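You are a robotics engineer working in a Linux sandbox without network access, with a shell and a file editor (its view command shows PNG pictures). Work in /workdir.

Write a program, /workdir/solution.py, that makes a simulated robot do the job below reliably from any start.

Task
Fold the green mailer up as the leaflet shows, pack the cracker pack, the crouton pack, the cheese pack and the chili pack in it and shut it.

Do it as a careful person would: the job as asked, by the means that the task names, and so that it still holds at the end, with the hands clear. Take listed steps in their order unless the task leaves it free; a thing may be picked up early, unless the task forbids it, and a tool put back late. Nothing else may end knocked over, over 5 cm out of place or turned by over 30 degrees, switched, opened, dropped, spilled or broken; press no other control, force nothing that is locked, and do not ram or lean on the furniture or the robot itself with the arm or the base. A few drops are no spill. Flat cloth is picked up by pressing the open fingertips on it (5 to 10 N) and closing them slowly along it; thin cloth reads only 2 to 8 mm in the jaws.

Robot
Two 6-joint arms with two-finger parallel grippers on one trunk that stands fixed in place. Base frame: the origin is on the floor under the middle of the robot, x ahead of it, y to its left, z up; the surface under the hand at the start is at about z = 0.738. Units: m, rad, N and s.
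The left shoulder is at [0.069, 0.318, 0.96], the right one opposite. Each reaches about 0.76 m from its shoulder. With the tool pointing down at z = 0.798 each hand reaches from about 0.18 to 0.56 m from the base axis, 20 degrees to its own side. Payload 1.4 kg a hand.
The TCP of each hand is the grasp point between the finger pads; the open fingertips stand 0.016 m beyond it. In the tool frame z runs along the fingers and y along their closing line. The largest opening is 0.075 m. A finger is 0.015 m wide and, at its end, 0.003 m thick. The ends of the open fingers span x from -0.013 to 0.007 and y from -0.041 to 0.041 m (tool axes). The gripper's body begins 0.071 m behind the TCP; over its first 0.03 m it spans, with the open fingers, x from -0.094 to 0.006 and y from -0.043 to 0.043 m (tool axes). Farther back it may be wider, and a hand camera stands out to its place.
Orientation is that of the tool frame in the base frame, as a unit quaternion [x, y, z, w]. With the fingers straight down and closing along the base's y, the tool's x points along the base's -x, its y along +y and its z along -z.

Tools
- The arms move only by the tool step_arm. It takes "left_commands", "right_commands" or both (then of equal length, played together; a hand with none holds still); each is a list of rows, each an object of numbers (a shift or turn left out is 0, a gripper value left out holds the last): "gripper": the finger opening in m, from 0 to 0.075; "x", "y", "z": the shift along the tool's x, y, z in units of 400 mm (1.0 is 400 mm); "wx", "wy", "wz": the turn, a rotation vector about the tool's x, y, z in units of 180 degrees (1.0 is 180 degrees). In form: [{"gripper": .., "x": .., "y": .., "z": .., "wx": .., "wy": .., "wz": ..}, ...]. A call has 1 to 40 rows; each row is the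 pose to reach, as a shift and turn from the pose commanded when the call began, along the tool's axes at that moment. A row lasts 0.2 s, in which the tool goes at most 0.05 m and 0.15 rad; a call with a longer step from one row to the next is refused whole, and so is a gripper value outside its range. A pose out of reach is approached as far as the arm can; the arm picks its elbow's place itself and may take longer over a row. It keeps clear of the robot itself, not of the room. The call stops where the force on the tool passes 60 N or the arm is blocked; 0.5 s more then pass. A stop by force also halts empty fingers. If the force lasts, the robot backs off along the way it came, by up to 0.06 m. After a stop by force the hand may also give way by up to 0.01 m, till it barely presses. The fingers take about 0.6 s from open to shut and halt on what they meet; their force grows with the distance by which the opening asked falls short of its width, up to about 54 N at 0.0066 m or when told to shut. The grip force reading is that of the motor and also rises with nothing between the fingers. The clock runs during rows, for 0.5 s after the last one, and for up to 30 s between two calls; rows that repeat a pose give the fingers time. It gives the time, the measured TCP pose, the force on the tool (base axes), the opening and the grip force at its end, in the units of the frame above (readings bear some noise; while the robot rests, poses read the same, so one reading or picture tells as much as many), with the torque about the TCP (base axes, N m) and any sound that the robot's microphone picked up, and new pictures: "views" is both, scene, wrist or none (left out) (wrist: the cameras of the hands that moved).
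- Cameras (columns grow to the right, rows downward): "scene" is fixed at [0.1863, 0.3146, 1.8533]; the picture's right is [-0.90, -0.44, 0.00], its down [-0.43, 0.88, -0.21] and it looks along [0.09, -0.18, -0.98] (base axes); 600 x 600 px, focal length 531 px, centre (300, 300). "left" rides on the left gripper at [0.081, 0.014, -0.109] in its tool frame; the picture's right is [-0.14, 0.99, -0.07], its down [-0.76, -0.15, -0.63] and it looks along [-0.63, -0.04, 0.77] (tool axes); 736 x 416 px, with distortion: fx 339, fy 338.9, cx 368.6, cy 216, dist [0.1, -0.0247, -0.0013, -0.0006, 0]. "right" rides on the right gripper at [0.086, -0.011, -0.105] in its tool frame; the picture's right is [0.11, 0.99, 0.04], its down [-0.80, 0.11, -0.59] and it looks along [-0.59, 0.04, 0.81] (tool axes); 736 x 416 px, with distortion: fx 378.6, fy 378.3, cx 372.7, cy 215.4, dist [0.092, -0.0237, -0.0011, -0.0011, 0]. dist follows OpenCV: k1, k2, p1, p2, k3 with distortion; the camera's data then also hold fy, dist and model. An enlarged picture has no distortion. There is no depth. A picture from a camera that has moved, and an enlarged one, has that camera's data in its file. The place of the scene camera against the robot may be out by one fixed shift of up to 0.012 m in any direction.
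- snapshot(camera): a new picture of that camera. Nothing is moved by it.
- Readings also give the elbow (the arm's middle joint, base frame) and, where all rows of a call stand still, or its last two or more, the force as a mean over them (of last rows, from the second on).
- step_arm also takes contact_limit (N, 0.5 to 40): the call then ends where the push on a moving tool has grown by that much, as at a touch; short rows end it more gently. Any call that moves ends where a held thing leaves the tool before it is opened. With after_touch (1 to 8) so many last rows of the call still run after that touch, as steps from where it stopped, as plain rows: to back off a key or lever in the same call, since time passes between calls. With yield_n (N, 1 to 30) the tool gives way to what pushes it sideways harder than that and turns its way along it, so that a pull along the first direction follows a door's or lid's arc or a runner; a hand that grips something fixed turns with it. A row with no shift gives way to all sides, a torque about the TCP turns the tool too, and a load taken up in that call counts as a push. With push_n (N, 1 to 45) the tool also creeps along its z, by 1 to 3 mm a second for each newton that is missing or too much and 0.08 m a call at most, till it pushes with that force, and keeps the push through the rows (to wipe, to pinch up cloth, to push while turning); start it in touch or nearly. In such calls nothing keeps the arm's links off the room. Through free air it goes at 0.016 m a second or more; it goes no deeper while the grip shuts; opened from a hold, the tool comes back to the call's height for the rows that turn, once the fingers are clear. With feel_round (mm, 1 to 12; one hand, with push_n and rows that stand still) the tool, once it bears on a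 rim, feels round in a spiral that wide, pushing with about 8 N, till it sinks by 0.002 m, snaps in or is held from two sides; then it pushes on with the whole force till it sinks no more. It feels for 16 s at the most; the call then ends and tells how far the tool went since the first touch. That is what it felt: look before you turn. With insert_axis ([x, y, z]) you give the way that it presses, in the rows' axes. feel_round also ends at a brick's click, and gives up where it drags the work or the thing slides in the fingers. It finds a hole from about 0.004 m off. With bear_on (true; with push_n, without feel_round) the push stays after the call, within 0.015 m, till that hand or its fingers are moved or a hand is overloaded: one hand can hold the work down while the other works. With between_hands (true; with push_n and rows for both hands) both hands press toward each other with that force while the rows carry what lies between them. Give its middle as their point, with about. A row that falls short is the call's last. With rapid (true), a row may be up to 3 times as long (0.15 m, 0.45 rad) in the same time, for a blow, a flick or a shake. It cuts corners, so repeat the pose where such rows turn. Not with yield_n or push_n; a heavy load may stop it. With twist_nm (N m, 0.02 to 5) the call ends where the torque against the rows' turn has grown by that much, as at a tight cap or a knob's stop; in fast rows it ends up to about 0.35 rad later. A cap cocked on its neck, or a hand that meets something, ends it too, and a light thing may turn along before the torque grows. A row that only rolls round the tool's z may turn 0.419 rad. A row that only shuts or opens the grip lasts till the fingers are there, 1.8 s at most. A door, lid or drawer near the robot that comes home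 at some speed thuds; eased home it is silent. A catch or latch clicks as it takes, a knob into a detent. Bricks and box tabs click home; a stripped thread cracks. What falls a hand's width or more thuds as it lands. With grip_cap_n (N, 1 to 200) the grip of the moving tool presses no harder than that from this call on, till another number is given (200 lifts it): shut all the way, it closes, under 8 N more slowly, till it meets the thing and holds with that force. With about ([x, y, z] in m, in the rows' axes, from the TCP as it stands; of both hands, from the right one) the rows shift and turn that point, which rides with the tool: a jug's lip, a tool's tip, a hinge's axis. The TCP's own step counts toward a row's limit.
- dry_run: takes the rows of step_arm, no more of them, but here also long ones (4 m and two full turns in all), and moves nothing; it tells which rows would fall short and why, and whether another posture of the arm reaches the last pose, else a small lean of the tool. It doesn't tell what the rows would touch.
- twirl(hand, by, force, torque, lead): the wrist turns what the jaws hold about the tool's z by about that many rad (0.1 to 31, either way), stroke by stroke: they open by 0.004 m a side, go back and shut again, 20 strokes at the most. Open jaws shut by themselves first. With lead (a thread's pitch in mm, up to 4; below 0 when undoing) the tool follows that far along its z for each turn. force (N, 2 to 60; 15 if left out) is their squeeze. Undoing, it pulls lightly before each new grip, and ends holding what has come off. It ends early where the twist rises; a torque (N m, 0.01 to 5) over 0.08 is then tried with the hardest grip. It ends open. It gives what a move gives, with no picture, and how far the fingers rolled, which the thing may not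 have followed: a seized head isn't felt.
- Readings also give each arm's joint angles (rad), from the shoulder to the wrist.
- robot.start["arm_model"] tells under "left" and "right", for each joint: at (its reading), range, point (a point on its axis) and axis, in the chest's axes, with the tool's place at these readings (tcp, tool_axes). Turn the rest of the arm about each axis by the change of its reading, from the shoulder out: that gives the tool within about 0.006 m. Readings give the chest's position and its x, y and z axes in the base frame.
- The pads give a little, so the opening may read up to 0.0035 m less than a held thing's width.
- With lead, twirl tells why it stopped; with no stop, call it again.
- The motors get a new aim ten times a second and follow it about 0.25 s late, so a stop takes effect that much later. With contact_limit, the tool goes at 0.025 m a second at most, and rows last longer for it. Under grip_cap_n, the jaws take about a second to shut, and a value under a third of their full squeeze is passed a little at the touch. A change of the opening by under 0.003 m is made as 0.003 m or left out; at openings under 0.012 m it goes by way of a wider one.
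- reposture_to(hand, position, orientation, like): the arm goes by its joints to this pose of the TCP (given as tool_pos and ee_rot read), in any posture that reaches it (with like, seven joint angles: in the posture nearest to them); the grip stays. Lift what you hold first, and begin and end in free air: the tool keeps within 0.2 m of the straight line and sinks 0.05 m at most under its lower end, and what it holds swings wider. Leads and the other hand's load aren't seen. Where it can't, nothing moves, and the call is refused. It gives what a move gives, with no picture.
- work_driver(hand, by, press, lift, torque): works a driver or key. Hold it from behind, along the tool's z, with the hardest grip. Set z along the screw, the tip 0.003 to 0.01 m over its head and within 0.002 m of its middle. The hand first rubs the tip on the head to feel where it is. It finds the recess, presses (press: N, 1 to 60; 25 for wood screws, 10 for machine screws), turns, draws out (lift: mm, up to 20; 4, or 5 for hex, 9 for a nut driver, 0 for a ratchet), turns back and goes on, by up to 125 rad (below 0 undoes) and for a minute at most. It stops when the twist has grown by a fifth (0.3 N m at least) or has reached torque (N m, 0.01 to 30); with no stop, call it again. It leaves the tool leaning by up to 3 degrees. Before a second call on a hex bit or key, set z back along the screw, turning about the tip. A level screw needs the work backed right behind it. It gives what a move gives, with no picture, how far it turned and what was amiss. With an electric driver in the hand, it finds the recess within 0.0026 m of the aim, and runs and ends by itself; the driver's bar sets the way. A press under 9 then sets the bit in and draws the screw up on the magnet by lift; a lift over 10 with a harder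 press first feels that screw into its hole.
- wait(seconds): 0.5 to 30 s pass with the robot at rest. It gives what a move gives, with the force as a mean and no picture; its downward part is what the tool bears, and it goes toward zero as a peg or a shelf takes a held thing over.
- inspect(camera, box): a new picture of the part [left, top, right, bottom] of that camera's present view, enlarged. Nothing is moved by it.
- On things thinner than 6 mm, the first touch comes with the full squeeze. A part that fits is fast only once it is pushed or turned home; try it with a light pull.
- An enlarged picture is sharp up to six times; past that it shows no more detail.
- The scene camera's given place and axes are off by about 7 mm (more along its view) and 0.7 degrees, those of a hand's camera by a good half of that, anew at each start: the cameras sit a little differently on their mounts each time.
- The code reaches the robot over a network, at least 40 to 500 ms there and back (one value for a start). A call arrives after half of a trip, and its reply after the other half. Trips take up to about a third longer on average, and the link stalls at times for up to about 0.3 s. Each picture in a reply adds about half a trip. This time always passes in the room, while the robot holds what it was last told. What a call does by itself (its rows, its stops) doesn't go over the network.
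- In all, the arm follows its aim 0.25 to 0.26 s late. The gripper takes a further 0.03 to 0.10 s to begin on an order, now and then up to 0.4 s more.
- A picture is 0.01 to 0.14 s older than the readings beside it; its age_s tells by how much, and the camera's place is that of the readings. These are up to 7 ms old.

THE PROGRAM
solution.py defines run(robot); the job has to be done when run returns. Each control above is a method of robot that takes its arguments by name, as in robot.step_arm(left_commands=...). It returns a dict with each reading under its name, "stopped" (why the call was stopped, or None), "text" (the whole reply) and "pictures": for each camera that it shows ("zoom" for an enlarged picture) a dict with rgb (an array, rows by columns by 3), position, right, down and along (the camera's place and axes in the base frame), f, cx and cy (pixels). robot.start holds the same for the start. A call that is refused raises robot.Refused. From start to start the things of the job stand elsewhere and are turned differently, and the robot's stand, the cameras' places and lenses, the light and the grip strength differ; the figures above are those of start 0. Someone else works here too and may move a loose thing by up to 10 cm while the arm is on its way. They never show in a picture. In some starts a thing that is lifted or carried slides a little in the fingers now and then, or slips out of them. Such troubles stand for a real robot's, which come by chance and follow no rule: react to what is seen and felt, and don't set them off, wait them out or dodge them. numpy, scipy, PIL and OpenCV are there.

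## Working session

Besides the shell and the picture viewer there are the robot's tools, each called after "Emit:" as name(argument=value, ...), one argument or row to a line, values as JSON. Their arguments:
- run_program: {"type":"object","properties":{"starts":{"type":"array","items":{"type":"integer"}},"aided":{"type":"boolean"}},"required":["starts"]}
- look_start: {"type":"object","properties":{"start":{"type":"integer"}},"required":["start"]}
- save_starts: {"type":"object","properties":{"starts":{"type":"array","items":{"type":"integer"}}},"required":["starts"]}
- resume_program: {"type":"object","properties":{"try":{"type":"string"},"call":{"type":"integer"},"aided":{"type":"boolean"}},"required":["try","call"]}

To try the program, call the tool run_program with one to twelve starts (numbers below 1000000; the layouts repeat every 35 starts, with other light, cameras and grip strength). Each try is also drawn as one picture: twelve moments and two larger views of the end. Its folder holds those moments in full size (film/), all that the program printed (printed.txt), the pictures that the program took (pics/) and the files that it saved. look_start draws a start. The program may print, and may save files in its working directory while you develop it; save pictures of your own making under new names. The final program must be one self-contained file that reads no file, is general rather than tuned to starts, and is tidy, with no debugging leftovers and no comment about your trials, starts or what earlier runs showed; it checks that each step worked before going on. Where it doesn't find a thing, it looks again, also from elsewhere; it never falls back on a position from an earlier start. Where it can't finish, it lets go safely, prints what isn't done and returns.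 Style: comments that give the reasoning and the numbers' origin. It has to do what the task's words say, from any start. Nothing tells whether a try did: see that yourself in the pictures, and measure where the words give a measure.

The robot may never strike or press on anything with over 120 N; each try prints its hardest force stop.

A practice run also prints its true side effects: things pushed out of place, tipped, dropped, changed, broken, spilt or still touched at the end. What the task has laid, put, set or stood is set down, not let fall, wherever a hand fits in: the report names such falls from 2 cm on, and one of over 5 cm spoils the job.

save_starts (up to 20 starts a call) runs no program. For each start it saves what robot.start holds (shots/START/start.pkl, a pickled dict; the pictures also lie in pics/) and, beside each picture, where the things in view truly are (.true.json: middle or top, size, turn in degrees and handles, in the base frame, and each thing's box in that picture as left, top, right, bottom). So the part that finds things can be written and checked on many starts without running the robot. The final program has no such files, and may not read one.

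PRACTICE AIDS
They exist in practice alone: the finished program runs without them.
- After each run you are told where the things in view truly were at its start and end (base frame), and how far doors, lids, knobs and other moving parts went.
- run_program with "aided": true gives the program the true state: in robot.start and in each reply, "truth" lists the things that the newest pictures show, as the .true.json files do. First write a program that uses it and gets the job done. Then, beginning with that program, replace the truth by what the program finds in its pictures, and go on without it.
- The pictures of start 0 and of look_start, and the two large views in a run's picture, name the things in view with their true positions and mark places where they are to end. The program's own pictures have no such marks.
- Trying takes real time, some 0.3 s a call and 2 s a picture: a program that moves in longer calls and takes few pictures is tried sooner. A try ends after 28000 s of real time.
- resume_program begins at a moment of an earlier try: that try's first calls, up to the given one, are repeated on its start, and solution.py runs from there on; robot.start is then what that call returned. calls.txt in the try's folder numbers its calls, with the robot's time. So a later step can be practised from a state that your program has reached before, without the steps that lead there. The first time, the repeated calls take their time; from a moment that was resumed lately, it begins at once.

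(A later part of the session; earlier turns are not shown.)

```bash
cd /workdir && cat src/a_core.py
```

```text
"""Folds the green mailer, packs the four packs in it and shuts it.

Lengths are in mm, forces in N and angles in degrees (joint angles in rad).
"""
import re
from contextlib import suppress
from copy import copy
from dataclasses import dataclass, replace
from functools import partial
from itertools import product

import cv2
import numpy as np
from scipy.optimize import least_squares
from scipy.spatial.transform import Rotation

LEFT, RIGHT = -1, 1                    # sides, as the sign of the mailer's X
SIDE_NAME = {LEFT: "left", RIGHT: "right"}
UP = np.array([0.0, 0.0, 1.0])


class Trouble(Exception):
    """A step can't be brought to its end."""


def turn(vector):
    """Rotation matrix of a rotation vector in rad."""
    return cv2.Rodrigues(np.array(vector, float))[0]


def turn_of(matrix):
    """Rotation vector in rad of a rotation matrix."""
    return Rotation.from_matrix(matrix).as_rotvec()


def rx(angle):
    return turn([np.radians(angle), 0, 0])


def ry(angle):
    return turn([0, np.radians(angle), 0])


def rz(angle):
    return turn([0, 0, np.radians(angle)])


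def cos(angle):
    return np.cos(np.radians(angle))


def sin(angle):
    return np.sin(np.radians(angle))


def heading(vector):
    return np.degrees(np.arctan2(vector[1], vector[0]))


def wrap(angle, period=360):
    return (angle + period / 2) % period - period / 2


def downward(camera_heading):
    """Tool axes with the fingers straight down and the camera's side at this heading."""
    return rz(camera_heading) @ np.diag([1.0, -1.0, -1.0])


# ---------------------------------------------------------------- the arms

# Link lengths and joint ranges as in robot.start["arm_model"], the ranges less 2 degrees.
SHOULDER_OUT, UPPER_ARM, FOREARM, WRIST_LINK, ELBOW_BEND = 20.0, 264.0, 252.3, 74.0, 0.2402
WRIST_TO_TIP = np.array([44.0, 0.0, 182.2])
TCP_TO_TIP = np.array([0.0, 0.0, 16.0])
RAIL = np.array([6.0, 0.0, -87.0])     # the edge of the rail that the fingers run on, from the tip
JOINT_LOW = np.array([-2.5, -1.536, 0.33, -1.536, -1.536, -2.059])
JOINT_HIGH = np.array([2.5, 2.059, 3.054, 1.536, 1.536, 2.059])
# The joints act as springs toward their command (N mm per rad: motor torque over lag), so
# a force at the fingertips is made by commanding the joints that much past where they are.
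JOINT_SPRING = np.array([78.0, 75.0, 75.0, 10.5, 10.5, 10.5]) * 1000
# What the readings leave out, with its likely size: the joints' zeros, their flex per metre
# of lever under the hand's weight, and the shift and turn of the shoulder and of the camera.
ERROR_SIZE = np.repeat([0.035, 0.035, 0.03, 0.03, 5.0, 0.012, 3.0, 0.008], 3)


def hand_shape(opening, margin):
    """Corners of the two fingers, their rail, the wrist and the camera: tool axes, from the tip."""
    def solid(*cuts):
        return np.array([(x, y, z + margin) for z, left, right, near, far in cuts
                         for x in (left - margin, right + margin)
                         for y in (near - margin, far + margin)])

    inner = opening / 2
    finger = solid((0, -5, 6, inner, inner + 3), (-70, -93, 6, inner, inner + 23),
                   (-87, -93, 6, inner, inner + 23))
    return (finger, finger * (1, -1, 1), solid((-87, -97, 6, -43, 43), (-104, -97, 6, -43, 43)),
            solid((-104, -73, -15, -29, 29), (-150, -104, 16, -60, 60), (-250, -104, 16, -60, 60)),
            solid((-105, 65, 100, -20, 20), (-140, 65, 100, -20, 20)))


@dataclass
class Aim:
    """Where the middle of the fingertips shall be, and the force they shall exert there."""
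    tip: np.ndarray
    axes: np.ndarray
    force: np.ndarray = (0.0, 0.0, 0.0)
    grip: float = 0.0                  # opening
    pace: float = 30.0                 # travel per row of 0.2 s
    swing: bool = False                # go evenly by the joints, not in a straight line
    at: np.ndarray = (0.0, 0.0, 0.0)   # where on the hand the force acts, if not at the tips

    def shifted(self, by, **changes):
        return replace(self, tip=self.tip + by, **changes)


class Arm:
    """Kinematics of one arm, both as the readings have it and as it truly stands."""

    def __init__(self, side):
        self.side, self.name = side, SIDE_NAME[side]
        self.shoulder = np.array([60.0, -300.0 * side, 960.0])
        self.error, self.trim = np.zeros(len(ERROR_SIZE)), np.zeros(6)
        self.read = self.width = self.sent = self.aim = self.adrift = self.lost_at = None

    def chain(self, q, at=(0, 0, 0)):
        """Tip and tool axes as read at joint angles q, and a hand's point's speed per joint."""
        plane = turn([0, 0, q[0]])
        place = self.shoulder + plane[:, 0] * SHOULDER_OUT
        pivots, spindles = [self.shoulder], [UP] + [plane[:, 1]] * 3
        for length, pitch in ((UPPER_ARM, q[1]), (FOREARM, q[1] + q[2] - ELBOW_BEND),
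                              (WRIST_LINK, sum(q[1:4]))):
            pivots.append(place)
            place = place + length * (plane[:, 0] * np.sin(pitch) + UP * np.cos(pitch))
        wrist = plane @ turn([0, sum(q[1:4]), 0]) @ turn([q[4], 0, 0])
        axes = wrist @ turn([0, 0, q[5]])
        tip = place + axes @ WRIST_TO_TIP
        spindles += [wrist[:, 0], wrist[:, 2]]
        return tip, axes, np.cross(spindles, tip + axes @ at - np.array(pivots + [place, place]))

    def solve(self, tip, axes):
        """The inverse of chain. Out of reach, the elbow's angle comes out below its range."""
        wrist = tip - axes @ WRIST_TO_TIP - self.shoulder
        bearing = np.arctan2(wrist[1], wrist[0])
        local = turn([0, 0, -bearing]) @ axes
        pitch = np.arctan2(local[0, 2], local[2, 2]) % (2 * np.pi)
        out = np.hypot(*wrist[:2]) - SHOULDER_OUT - WRIST_LINK * np.sin(pitch)
        up = wrist[2] - WRIST_LINK * np.cos(pitch)
        stretch = (out ** 2 + up ** 2 - UPPER_ARM ** 2 - FOREARM ** 2) / (2 * UPPER_ARM * FOREARM)
        bend = np.arccos(np.clip(stretch, -1, 1))
        lift = np.arctan2(out, up) - np.arctan2(FOREARM * np.sin(bend),
                                                UPPER_ARM + FOREARM * np.cos(bend))
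        elbow = bend + ELBOW_BEND
        return np.array([bearing, lift, elbow, pitch - lift - elbow,
                         -np.arcsin(np.clip(local[1, 2], -1, 1)),
                         np.arctan2(local[1, 0], local[1, 1])])

    def slack(self, q):
        """How far the joints truly stand from their readings q."""
        return self.error[:6] - self.error[6:12] * self.chain(q)[2][:, 2] / 1000

    def place(self, q=None):
        """True tip and tool axes at the readings q (the latest if left out)."""
        q = self.read if q is None else q
        tip, axes, _ = self.chain(q + self.slack(q))
        lean = turn(self.error[15:18])
        return self.shoulder + self.error[12:15] + lean @ (tip - self.shoulder), lean @ axes

    def camera(self, q, position, axes):
        """True place and axes of the hand's camera from those that its picture gives."""
        read_tip, read_axes, _ = self.chain(q)
        tip, tool = self.place(q)
        return (tip + tool @ ((position - read_tip) @ read_axes + self.error[18:21]),
                tool @ turn(self.error[21:24]) @ read_axes.T @ axes)

    def command(self, aim):
        """Joint angles to command for an aim."""
        lean = turn(self.error[15:18])
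        q = self.solve(self.shoulder + (aim.tip - self.shoulder - self.error[12:15]) @ lean,
                       lean.T @ aim.axes)
        return (q - self.slack(q - self.error[:6]) + self.trim
                + self.chain(q, aim.at)[2] @ aim.force / JOINT_SPRING)

    def margin(self, *aims):
        """The least room (rad) that these aims leave to the end of a joint's range."""
        q = np.array([self.command(aim) for aim in aims])
        return min((q - JOINT_LOW).min(), (JOINT_HIGH - q).min())

    def rows_to(self, aim):
        """How many rows the way from the present aim to this one takes."""
        q0, q1 = self.command(self.aim), self.command(aim)
        (tip0, axes0, _), (tip1, axes1, _) = self.chain(q0), self.chain(q1)
        angle = max(np.linalg.norm(turn_of(axes0.T @ axes1)), np.abs(q1 - q0).max() / 1.5)
        return int(max(np.linalg.norm(tip1 - tip0) / aim.pace, angle / 0.12)) + 1

    def between(self, aim, share):
        """The TCP pose to send at this share of the way from the present aim to this one."""
        old = self.aim
        if aim.swing:
            q = (1 - share) * self.command(old) + share * self.command(aim)
        else:
            q = self.command(Aim(old.tip + share * (aim.tip - old.tip),
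                                 old.axes @ turn(share * turn_of(old.axes.T @ aim.axes)),
                                 old.force + share * np.subtract(aim.force, old.force),
                                 at=old.at + share * np.subtract(aim.at, old.at)))
        tip, axes, _ = self.chain(np.clip(q, JOINT_LOW, JOINT_HIGH))
        return tip - axes @ TCP_TO_TIP, axes


class Rig:
    """The robot, moved by aims. Rows are relative, so it keeps count of what it has sent."""

    def __init__(self, robot):
        self.robot = robot
        self.arms = {side: Arm(side) for side in (LEFT, RIGHT)}
        self.clicks = 0
        self.note(robot.start)
        for arm in self.arms.values():
            self.adopt(arm)

    def note(self, reply):
        self.clicks += str(reply.get("heard")).count("click")
        for arm in self.arms.values():
            axes = Rotation.from_quat(reply[arm.name + "_ee_rot"]).as_matrix()
            tip = 1000 * np.array(reply[arm.name + "_tool_pos"]) + axes @ TCP_TO_TIP
            arm.read, arm.width = arm.solve(tip, axes), 1000 * reply[arm.name + "_width"]
        return reply

    @staticmethod
    def adopt(arm, q=None):
        """Takes the joint angles q, or else those at which the arm stands, as its command."""
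        arm.aim = Aim(*arm.place(q), grip=arm.aim.grip if arm.aim else arm.width)
        arm.trim *= 0
        arm.sent, arm.adrift = arm.between(arm.aim, 1), True

    def anchor(self, side):
        """In free air, command the present aim outright, which puts the count right."""
        arm = self.arms[side]
        try:
            if arm.adrift:
                self.note(self.robot.reposture_to(
                    hand=arm.name, position=(arm.sent[0] / 1000).tolist(),
                    orientation=Rotation.from_matrix(arm.sent[1]).as_quat().tolist()))
            arm.adrift = False
        except self.robot.Refused:
            pass

    def settle(self, side):
        """Friction and weight leave a free hand up to 7 mm off its aim; this trims that out."""
        arm = self.arms[side]
        for _ in range(3):
            if np.linalg.norm(arm.place()[0] - arm.aim.tip) < 1.5:
                break
            arm.trim = np.clip(arm.command(arm.aim) - arm.read, -0.025, 0.025)
            self.go(side, arm.aim)

    def wait(self, seconds):
        self.note(self.robot.wait(seconds=seconds))

    def go(self, side, *aims, **options):
        return self.move({side: aims}, **options)

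    def move(self, paths, **options):
        """Leads the hands through their lists of aims, in step. False if they were stopped."""
        arms = [self.arms[side] for side in paths]
        track, stages = [[(*arm.sent, arm.aim.grip) for arm in arms]], [0]
        for i in range(max(map(len, paths.values()))):
            pairs = [(arm, paths[arm.side][min(i, len(paths[arm.side]) - 1)]) for arm in arms]
            for arm, aim in pairs:
                arm.trim *= not aim.swing
            least = max(arm.rows_to(aim) for arm, aim in pairs)
            for count in range(least, 4 * least + 4):
                leg = [[(*arm.between(aim, k / count), aim.grip) for arm, aim in pairs]
                       for k in range(1, count + 1)]
                # A row may go 50 mm and 0.15 rad.
                if all(np.linalg.norm(b[0] - a[0]) < 48 and np.trace(a[1].T @ b[1]) > 2.979
                       for old, new in zip(track[-1:] + leg, leg) for a, b in zip(old, new)):
                    break
            else:
                raise Trouble("an arm has no smooth way to where it is needed")
            track += leg
            stages += [i] * count
            for arm, aim in pairs:
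                arm.aim = replace(aim, swing=False)
        for first in range(1, len(track), 40):
            commands = {}
            for arm, poses in zip(arms, zip(*track[first:first + 40])):
                start, frame = arm.sent
                commands[arm.name + "_commands"] = [
                    dict(zip(("x", "y", "z", "wx", "wy", "wz", "gripper"), map(float, (
                        *(tcp - start) @ frame / 400, *turn_of(frame.T @ axes) / np.pi,
                        np.clip(grip, 0, 75) / 1000)))) for tcp, axes, grip in poses]
                arm.sent = poses[-1][:2]
            reply = self.note(self.robot.step_arm(**commands, **options))
            # After a stop the command is where the arm stands; after a row that would meet the
            # robot itself, it is about that row.
            short = re.search(r"out of reach[^:]*: rows? (\d+)", reply["text"])
            if short or reply["stopped"]:
                for arm, (tcp, axes, _) in zip(arms, track[first + int(short[1]) - 2 if short else 0]):
                    self.adopt(arm, short and arm.solve(tcp + axes @ TCP_TO_TIP, axes))
                    self.anchor(arm.side)
                # The robot stops where it loses a thing, or where a panel slides off one finger.
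                row = re.search(r"stopped in row (\d+).*left the tool", reply["text"])
                if not row:
                    return False
                for arm in arms:
                    arm.lost_at = arm.place()[0]
                stage = stages[first + int(row[1]) - 1]
                return self.move({side: path[stage:] or path[-1:] for side, path in paths.items()},
                                 **options)
        return True

    def view(self, side, box=None):
        """A picture by that hand's camera, or the enlarged part box of it."""
        arm = self.arms[side]
        if box is None:
            return View(self.robot.snapshot(camera=arm.name)["pictures"][arm.name], arm)
        return View(self.robot.inspect(camera=arm.name, box=box)["pictures"]["zoom"], arm)

    def overview(self):
        return View(self.robot.snapshot(camera="scene")["pictures"]["scene"])
```

```bash
cd /workdir && cat src/d_fold.py
```

```text
# ---------------------------------------------------------------- folding

# Postures of the hand that holds: its lean, how far that is toward the lid, and its roll.
ASIDE, LEANING, STEEP, HIGH = (44, 20, 3), (40, 0, 0), (20, 0, 90), (22, 0, 0)
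BOARD_GRIP = 50
WORK_X = 395


class Crease:
    """The circle about a crease, in the mailer's frame: out along the flat panel, then up."""

    def __init__(self, centre, out, length, up=UP):
        self.centre, self.out, self.up = np.array(centre, float), np.array(out, float), up
        self.length = length

    def along(self, angle):
        return cos(angle) * self.out + sin(angle) * self.up

    def at(self, angle, radius, behind=0.0):
        return self.centre + radius * self.along(angle) - behind * self.along(angle + 90)

    def angle_of(self, point):
        way = point - self.centre
        return (heading((way @ self.out, way @ self.up)) + 90) % 360 - 90

    def push(self, angle, radius, rest=0.0):
        """The force that folds it this far from where it rests. A new crease is a spring for 13
        degrees, a folded one for more; past that it yields at 1.2 N mm per mm of its length."""
        share = np.clip((angle - rest) / (13 + 0.8 * rest), 0, 1)
        return 1.2 * self.length / radius * share * self.along(angle + 90)


class Folder(Bench):
    """Folds the tray. Card springs back by nearly half, so what has to stand by itself is
    folded well past its place; and the light blank is held down for every fold."""

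    def look(self, sides=(LEFT, RIGHT), target=None, also=(), **ranges):
        """Measures where the mailer stands and the named creases, each within its range."""
        self.withdraw(target, sides)
        return self.measure([self.rig.view(side) for side in sides], also, **ranges)

    def measure(self, views, also=(), **ranges):
        ranges = {name.replace("_", " "): span for name, span in ranges.items()}
        angles = [dict(zip(ranges, values)) for values in product(
            *(np.arange(low, high + 1, 3.0 * len(ranges)) for low, high in ranges.values()))]

        def fit(mailer):
            mailer = mailer.scanned(views, angles, 4).fitted(views, STANCE + tuple(ranges) + also, (8, 4))
            return mailer.scanned(views, angles, 2).fitted(views, STANCE + tuple(ranges) + also, (4, 2))

        fits = [fit(self.mailer)]
        # A true fit leaves a doubt of 0.1 at most. With more, the mailer may have been moved.
        if fits[0].doubt(views) > 0.13:
            stances = [{name: self.mailer[name] + d for name, d in zip(STANCE, by)}
                       for by in product(range(-120, 121, 30), range(-120, 121, 30), range(-40, 41, 20))]
            fits.append(fit(self.mailer.scanned(views, stances, 12).fitted(views, STANCE, (12, 8))))
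        self.mailer = min(fits, key=lambda mailer: mailer.mismatch(views))
        return views

    def square(self, x):
        """The stance square before the robot at this distance, or as near as the table allows."""
        ahead, aside, _ = self.table.ahead
        return dict(x=max(x, 68 + (self.table.edge + 100 * abs(aside)) / ahead), y=0, yaw=-90)

    def hold_down(self, side, point, posture, press=20, tilt=0):
        """Presses the board down at this point, the hand leaning out of the other's way."""
        lean, toward, roll = side * np.array(posture)
        axes = rx(tilt) @ rz(toward) @ ry(lean) @ downward(roll - toward - 90)
        for _ in range(4):
            aim = self.mailer.aim((*point, BOARD), axes, pace=10)
            self.come_down(side, *[replace(aim, force=-f * UP) for f in (0, 3, press)], height=110)
            self.look([-side])
            if np.linalg.norm(self.mailer.at(*point, BOARD) - aim.tip) < 20:
                return
            self.let_go(side)
            self.look()
        raise Trouble("the mailer won't stay under the hand that holds it")

    def pinch(self, side):
        """Shuts the fingers where they are; tells whether there is board between them."""
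        arm = self.arms[side]
        self.rig.go(side, *[replace(arm.aim, grip=0)] * 2, grip_cap_n=BOARD_GRIP)
        return 0.8 < arm.width < 8

    def let_go(self, side):
        arm = self.arms[side]
        if 0.8 < arm.width < 20:
            eased = Aim(*arm.place())
            self.rig.go(side, eased, replace(eased, grip=25))
        if arm.aim.tip[2] < self.mailer["z"] + 150:
            self.lift_off(side, 110 * UP)
        self.withdraw(sides=[side])

    def braced(self, side, *aims, **options):
        """Leads a hand through its aims while the other, which holds the mailer, pushes back:
        the mailer slides under less than a third of the force that presses it down."""
        hold = self.arms[-side].aim
        backing = [replace(hold, force=hold.force * UP - aim.force * (0.7, 0.7, 0)) for aim in aims]
        return self.rig.move({side: aims, -side: backing}, **options)

    def prise(self, side, crease, radius, rest, axes, goal=50):
        """Lifts a panel that lies (nearly) flat, so that it keeps a gap to get under.

        No finger fits under it. The jaws open, and the outer finger's pad, which grips twice as
        well as its back, pushes on the edge toward the crease and takes it up by friction."""
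        def aim(angle, push, down=0.0, back=0):
            force = bool(push) * crease.push(angle, radius, rest) + push * (slant - crease.along(angle))
            return self.mailer.aim(crease.at(angle, radius + back) - pad - depth * UP, axes,
                                   force - down * UP, grip=74, pace=6)

        along = np.cross(UP, crease.out)
        axes = turn(np.radians(5) * along) @ axes                 # the other finger just clears
        pad = 37 * axes[:, 1] * np.sign(axes[:, 1] @ crease.out)
        # The push slants most of the way toward the other hand, or the blank would swivel.
        to_hold = self.mailer.local(self.arms[-side].aim.tip) - crease.at(0, radius)
        slant = 0.6 * along * (to_hold @ along) / np.linalg.norm(to_hold)
        depth = crease.at(rest, radius)[2]
        push = 2.5 + 3 * crease.length / radius
        self.come_down(side, *[aim(rest, 0, 2.5, 7)] * 3, height=45)
        self.braced(side, aim(rest, push, 2.5), aim(rest, push, 1), aim(rest, push, 1),
                    *[aim(a, push) for a in np.arange(rest + 4, goal, 4)], aim(goal, push), aim(goal, 0))
        self.lift_off(side, self.mailer.axes @ (15 * crease.out + (20 * side, 0, 30)))

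    def fold_over(self, side, crease, radius, rest, axes, goal, opening):
        """Pushes a panel that stands off the table over to the goal: with the side of the shut
        fingers or, if they have an opening, with the outer one's pad."""
        def aim(a, point, force, pace):
            grip = opening * np.interp(a, (45, 95), (1, 0.4))
            return self.mailer.aim(point - (grip / 2 or -3) * crease.out, axes, force, grip=grip, pace=pace)

        def under(a, back=0):
            """The fingertip hangs past the panel's edge, which rests on the finger."""
            force = crease.push(a, radius, rest) - 4 * np.clip((45 - a) / 30, 0, 1) * crease.along(a)
            return aim(a, crease.at(a, radius) + (1 + back) * crease.out + depth * axes[:, 2],
                       force * (not back), 10)

        def over(a, gain=1.0):
            return aim(a, crease.at(a, lever, 1.5), gain * crease.push(a, lever, rest), 8)

        lever = radius - 16
        depth = min(crease.at(rest, radius)[2], 16)
        before = under(rest, 9 + 0.2 * rest)
        self.come_down(side, before, before, *map(under, np.arange(rest, 85, 10)),
                       *[over(a, 0.8) for a in np.linspace(95, goal, 6)], height=45)
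        # The arm is a soft spring, so the force is trimmed till the fingertip is where it belongs.
        gain = 0.8
        for _ in range(3):
            reached = crease.angle_of(self.mailer.local(self.arms[side].place()[0]))
            lag = np.radians(crease.angle_of(self.mailer.local(over(goal).tip)) - reached) * lever
            gain = np.clip(gain + 0.3 * lag / np.linalg.norm(crease.push(goal, lever)), 0, 3)
            self.rig.go(side, *[over(goal, gain)] * 5)
        self.rig.go(side, *[over(a, gain * share) for a, share in ((goal - 20, 0.6), (100, 0.2))],
                    under(70, 12), under(70, 20).shifted(35 * UP, pace=30))

    def stand_up(self, name, side, fold, wanted, goals, also=()):
        """Folds a panel of the held blank, by fold(rest, goal), till it stands at the wanted
        angle by itself."""
        goal = goals[0]
        for _ in range(10):
            rest = self.mailer[name]
            if rest >= wanted - 4 * (goal == goals[1]):
                break
            if rest > 60:
                goal = min(goal + 1.6 * (wanted + 3 - rest), goals[1])
            fold(rest, goal)
            self.look([side], also=also, **{name: (0, 110)})
        self.let_go(-side)
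        if self.mailer[name] < wanted - 10:
            raise Trouble(f"the {name} won't stay folded")

    def raise_flat(self, side, crease, radius, axes, opening, rest, goal):
        """From 11 degrees on, a panel's edge stands high enough for a fingertip to pass under."""
        if rest > 11:
            self.fold_over(side, crease, radius, rest, ry(15 * side) @ axes, goal, opening)
        else:
            self.prise(side, crease, radius, max(rest, 0), axes)

    def front_wall(self):
        crease = Crease((-35, -64, 1.5), (0, -1, 0), 200)
        # With the jaws open, the hand stays 40 mm farther from the robot's chest.
        fold = partial(self.raise_flat, LEFT, crease, 62.4, ry(-8) @ downward(180), 74)
        self.hold_down(RIGHT, (10, 0), ASIDE, 24)
        # Past 137 degrees its ears would meet the flat side walls.
        self.stand_up("front wall", LEFT, fold, 75, (135, 137))

    def back_ear(self, side):
        crease = Crease((100 * side, 86, 1.5), (side, 0, 0), 59)
        # On a far table the hands reach only if they lean toward the robot.
        tilt = np.interp(self.mailer["x"], (380, 450), (0, 18))
        fold = partial(self.raise_flat, side, crease, 59.5, rx(tilt) @ downward(-90), 0)
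        # The second time, the holding hand has to keep clear of the ear that stands already.
        self.hold_down(-side, *(((0, 86), LEANING) if side == LEFT else ((-55, 86), STEEP)), tilt=tilt)
        self.stand_up(SIDE_NAME[side] + " back ear", side, fold, 80, (155, 172))

    def front_ear(self, side):
        """Sweeps the ear round against the standing wall, which the other hand grips: pushed
        outward even lightly, the wall would lose some of its fold."""
        def wall(x):
            return Crease((x, -64, 1.5), (0, -1, 0), 200)

        def axes(hand, stands, lean=43):
            # Leaning outward by 43 degrees sets the fingers' sloping edge upright.
            return rx(90 - stands) @ ry(lean * hand) @ downward(90 * hand - 90)

        def grip(stands, press=0, **more):
            return self.mailer.aim(wall(-25 * side).at(stands, 35), axes(-side, stands, 32), -press * UP, pace=10, **more)

        def sweep(rest, goal):
            stands = self.mailer["front wall"]
            crease = Crease(wall(100 * side).at(stands, 20), (side, 0, 0), 59, wall(0).along(stands + 90))

            def aim(angle, share=1.0):
                return self.mailer.aim(crease.at(angle, 42, 5), axes(side, stands),
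                                       share * crease.push(angle, 42, rest), pace=9)

            self.come_down(side, aim(rest - 30), *map(aim, np.linspace(rest - 20, goal, 14)), height=75)
            self.rig.go(side, *[aim(goal)] * 10)
            self.rig.go(side, *[aim(a, (a - 80) / 100) for a in np.linspace(goal, 60, 6)],
                        aim(50).shifted(75 * UP, force=0 * UP, pace=30))

        for _ in range(3):
            stands = self.mailer["front wall"]
            self.come_down(-side, grip(stands, grip=36), height=65)
            if self.pinch(-side):
                break
            self.let_go(-side)
            self.look(front_wall=(40, 110))
        else:
            raise Trouble("the front wall won't be gripped")
        self.rig.go(-side, grip(88), grip(88, 10))
        self.mailer["front wall"] = 88
        self.look([side], also=("front wall",))
        self.stand_up(SIDE_NAME[side] + " front ear", side, sweep, 80, (152, 180), ("front wall",))
        self.look(also=("front wall",))

    def back_wall(self):
        """Both hands turn the back wall up by its ears, and the right one stays to hold it: with
        its ears in, this wall can't be folded past upright. False if an ear escaped them."""
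        def aim(side, angle, lean, press=4, **more):
            # The grip's middle is 56 mm from the crease, 52 degrees ahead of the wall.
            crease = Crease((100 * side, 64, 1.5), (0, 1, 0), 200)
            axes = rx(lean) @ downward(-90)
            tip = crease.at(angle + 52, 56) + axes @ (4, 0, 12)
            return self.mailer.aim(tip, axes, -press * UP, pace=7, **more)

        def reachable(angle, lean):
            return all(arm.margin(aim(side, angle, lean), aim(side, angle, lean).shifted(45 * UP)) > 0.1
                       for side, arm in self.arms.items())

        angle = start = min(self.mailer["back wall"], 80)
        while angle < 86:
            # A stroke turns the hands to a lean of 38 degrees, midway between the front ears and
            # the lid. It starts as steep as they reach, and as keeps their sloping side off the lid.
            lean = max(angle - 56, -15)
            while lean < 25 and not reachable(angle, lean):
                lean += 3
            for side, arm in self.arms.items():
                ready = aim(side, angle, lean, 0, grip=30)
                if angle == start:
                    self.come_down(side, ready, height=45)
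                else:
                    loose = replace(arm.aim, force=0 * UP)
                    self.rig.go(side, loose, replace(loose, grip=30), ready, ready)
                if not self.pinch(side):
                    return False
                self.rig.go(side, aim(side, angle, lean))
            turns = np.linspace(0, min(38 - lean, 88 - angle), 6)
            if angle > 30:      # once the lid is off the table, they draw the mailer straight
                self.mailer.update(self.square(WORK_X))
            self.rig.move({side: [aim(side, angle + a, lean + a) for a in turns] for side in self.arms})
            angle, lean = angle + turns[-1], lean + turns[-1]
        # In a light grip the ears can turn, so they come down on the floor and don't tip it.
        for press, cap in ((6, 12), (4, BOARD_GRIP)):
            self.rig.move({side: [aim(side, 91, lean + 93 - angle, press)] * 4 for side in self.arms},
                          grip_cap_n=cap)
        pinned = self.pin_ears()
        self.let_go(LEFT)
        self.look([LEFT], back_wall=(40, 95), front_wall=(70, 95))
        return pinned and self.mailer["back wall"] > 70

    def ease_back(self, side, crease, gauge, start):
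        """Turns a hand about the crease till the angle gauge(tip, axes) is 4 degrees less than at
        the joint readings start. Friction swallows small moves, so it goes by the readings."""
        arm, pivot = self.arms[side], self.mailer.at(*crease.centre)
        for _ in range(12):
            lack = wrap(gauge(*arm.place(start)) - 4 - gauge(*arm.place()))
            if abs(lack) < 0.8:
                break
            spin = turn(np.radians(np.clip(lack, -2, 2)) * self.mailer.axes @ np.cross(crease.out, UP))
            self.rig.go(side, *[replace(arm.aim, tip=pivot + spin @ (arm.aim.tip - pivot),
                                        axes=arm.aim.axes if arm.aim.grip else spin @ arm.aim.axes)] * 2)

    def pin_ears(self):
        """The right hand holds both walls: its rail bears the front ear down, and its fingertips
        grip the back one. A side wall closes only between walls at 85 to 90 degrees, so each is
        turned till its ears stand on the floor, at 92, and eased back from there."""
        def aim(angle, press):
            # The rail's edge lies on the ear 18 mm from the wall: 63 mm from the wall's crease
            # and 17 degrees ahead of it.
            axes = rx(53) @ downward(-90)
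            return self.mailer.aim(front.at(angle + 17, 63) - axes @ RAIL, axes,
                                   -press * front.along(min(angle, 90) + 10), grip=30, pace=5, at=RAIL)

        def by_rail(tip, axes):
            return front.angle_of(self.mailer.local(tip + axes @ RAIL))

        def by_grip(_, axes):
            return back.angle_of(back.centre + axes[:, 2] @ self.mailer.axes)

        front, back = Crease((99, -64, 1.5), (0, -1, 0), 200), Crease((-100, 64, 1.5), (0, 1, 0), 200)
        arm, stands, upright = self.arms[RIGHT], self.mailer["front wall"], self.arms[LEFT].read
        loose = replace(arm.aim, force=0 * UP)
        self.rig.go(RIGHT, loose, replace(loose, grip=30), aim(stands, 0).shifted(8 * UP),
                    aim(stands, 7), aim(stands, 7), aim(98, 7), aim(98, 7))
        self.ease_back(RIGHT, front, by_rail, arm.read)
        self.ease_back(LEFT, back, by_grip, upright)
        return self.pinch(RIGHT)

    def lift_side(self, side):
        """Breaks the crease of a flat outer wall, so that the wall stays half raised."""
        outer, top, inner = (f"{SIDE_NAME[side]} {part}" for part in ("outer wall", "wall top", "inner wall"))
        crease = Crease((103.2 * side, 0, 1.5), (side, 0, 0), 130)

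        def aim(angle, radius, share=1):
            return self.mailer.aim(crease.at(angle, radius, 3), ry(50 * side) @ downward(-90), share * crease.push(angle, radius), pace=9)

        self.hold_down(-side, (0, 0), HIGH, 24)
        self.prise(side, Crease((135 * side, 0, 1.5), (side, 0, 0), 64), 99, 0, downward(-90), 75)
        self.look([side], **{outer: (0, 40)})
        # The fingers go in under the raised edge like a spatula, off the table, where they would stick.
        self.come_down(side, aim(5, 145, 0), aim(7, 115, 0), aim(20, 75, 0.5), height=65)
        self.rig.go(side, *[aim(a, 52) for a in np.linspace(40, 92, 6)])
        self.rig.wait(3)
        self.rig.go(side, aim(40, 55, 0), aim(15, 135, 0))
        self.lift_off(side, 90 * UP)
        self.mailer[top] = 25
        self.look([side], **{outer: (0, 70)})
        self.let_go(-side)

    def roll_side(self, side):
        """Raises the outer wall, rolls the inner one over the ears and squeezes its tabs home.

        The open hand comes in tilted, so that its upper finger folds the inner wall over. Then it
        turns upright about the lower finger, which backs the outer wall, and slides down."""
        def aim(out, up, tilt, grip, inward, down, **more):
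            axes = ry(tilt * side) @ rx(47) @ downward(-90)      # leaning clear of the lid
            tip = np.array([side * (103.2 + out), 25, up]) + side * grip / 2 * axes[:, 1]
            return self.mailer.aim(tip, axes, (-side * inward, 0, -down), grip=grip, pace=7, **more)

        def bear(opening, press):
            return aim(opening / 2 - 3.4 if opening < 10 else 2, 12, 0, opening, 0, press, at=RAIL)

        path = [aim(*row) for row in (
            (165, 15, 50, 60, 0, 0), (110, 20, 50, 60, 0.5, 0), (45, 50, 50, 60, 2, 0), (2, 48, 50, 60, 2.5, 1.5), (2, 48, 35, 50, 2.5, 2.5),
            (2, 46, 20, 45, 2, 3.5), (2, 35, 10, 42, 1.5, 3.5), (2, 20, 0, 42, 1.5, 2))]
        clicks = self.rig.clicks
        self.come_down(side, path[0], height=80)
        self.braced(side, *path)
        for press in (22, 27, 32):
            self.braced(side, *[bear(42, press)] * 3, *[bear(opening, 15) for opening in (36, 30, 24, 18, 0, 0, 0, 0)], grip_cap_n=BOARD_GRIP)
            self.braced(side, *[bear(0, press + 3)] * 4, *[bear(20, press + 3)] * 3, grip_cap_n=4)
            if self.rig.clicks > clicks:
                self.rig.go(side, bear(0, 10), bear(0, 10), grip_cap_n=BOARD_GRIP)
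                self.mailer.update({f"{SIDE_NAME[side]} {part}": 90 for part in (
                    "outer wall", "wall top", "inner wall", "front ear", "back ear")})
                return True
        self.braced(side, *path[::-1])
        self.lift_off(side, 90 * UP)
        return False

    def loose_walls(self, *sides):
        return tuple(f"{SIDE_NAME[side]} {part}" for side in sides
                     for part in ("outer wall", "wall top", "inner wall"))

    def left_wall(self):
        """Sets the back wall up and locks it with the left wall, on which the left hand stays."""
        for _ in range(3):
            self.look(also=self.loose_walls(LEFT, RIGHT) + ("front wall",), back_wall=(0, 75))
            if self.back_wall() and self.roll_side(LEFT):
                self.mailer.update({"front wall": 88, "back wall": 88})
                self.let_go(RIGHT)
                return
            for side in self.arms:
                self.let_go(side)
        raise Trouble("the left wall's tabs won't click home")

    def right_wall(self):
        for _ in range(3):
            self.look([RIGHT], also=self.loose_walls(RIGHT)[1:] + ("lid",), right_outer_wall=(0, 60))
            if self.roll_side(RIGHT):
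                for side in self.arms:
                    self.let_go(side)
                self.look(also=("lid",))
                return
        raise Trouble("the right wall's tabs won't click home")

    def square_up(self, tolerance):
        """Draws the tray back into place by its front wall, if a corner is that far off."""
        def aim(mailer, **more):
            return mailer.aim((-35, -64, 42), ry(-32) @ downward(180), pace=8, **more)

        for _ in range(3):
            goal = self.mailer.but(self.square(WORK_X))
            if all(np.linalg.norm(goal.at(x, 64, 0) - self.mailer.at(x, 64, 0)) < tolerance for x in (-100, 100)):
                return
            self.come_down(LEFT, aim(self.mailer, grip=36), height=55)
            if self.pinch(LEFT):
                self.rig.go(LEFT, aim(goal), aim(goal))
                self.mailer = goal
            self.let_go(LEFT)
            self.look(also=("lid",))

    def fold_tray(self):
        self.front_wall()
        for step in (self.front_ear, self.back_ear, self.lift_side):
            step(LEFT)
            step(RIGHT)
        self.left_wall()
        self.right_wall()
```

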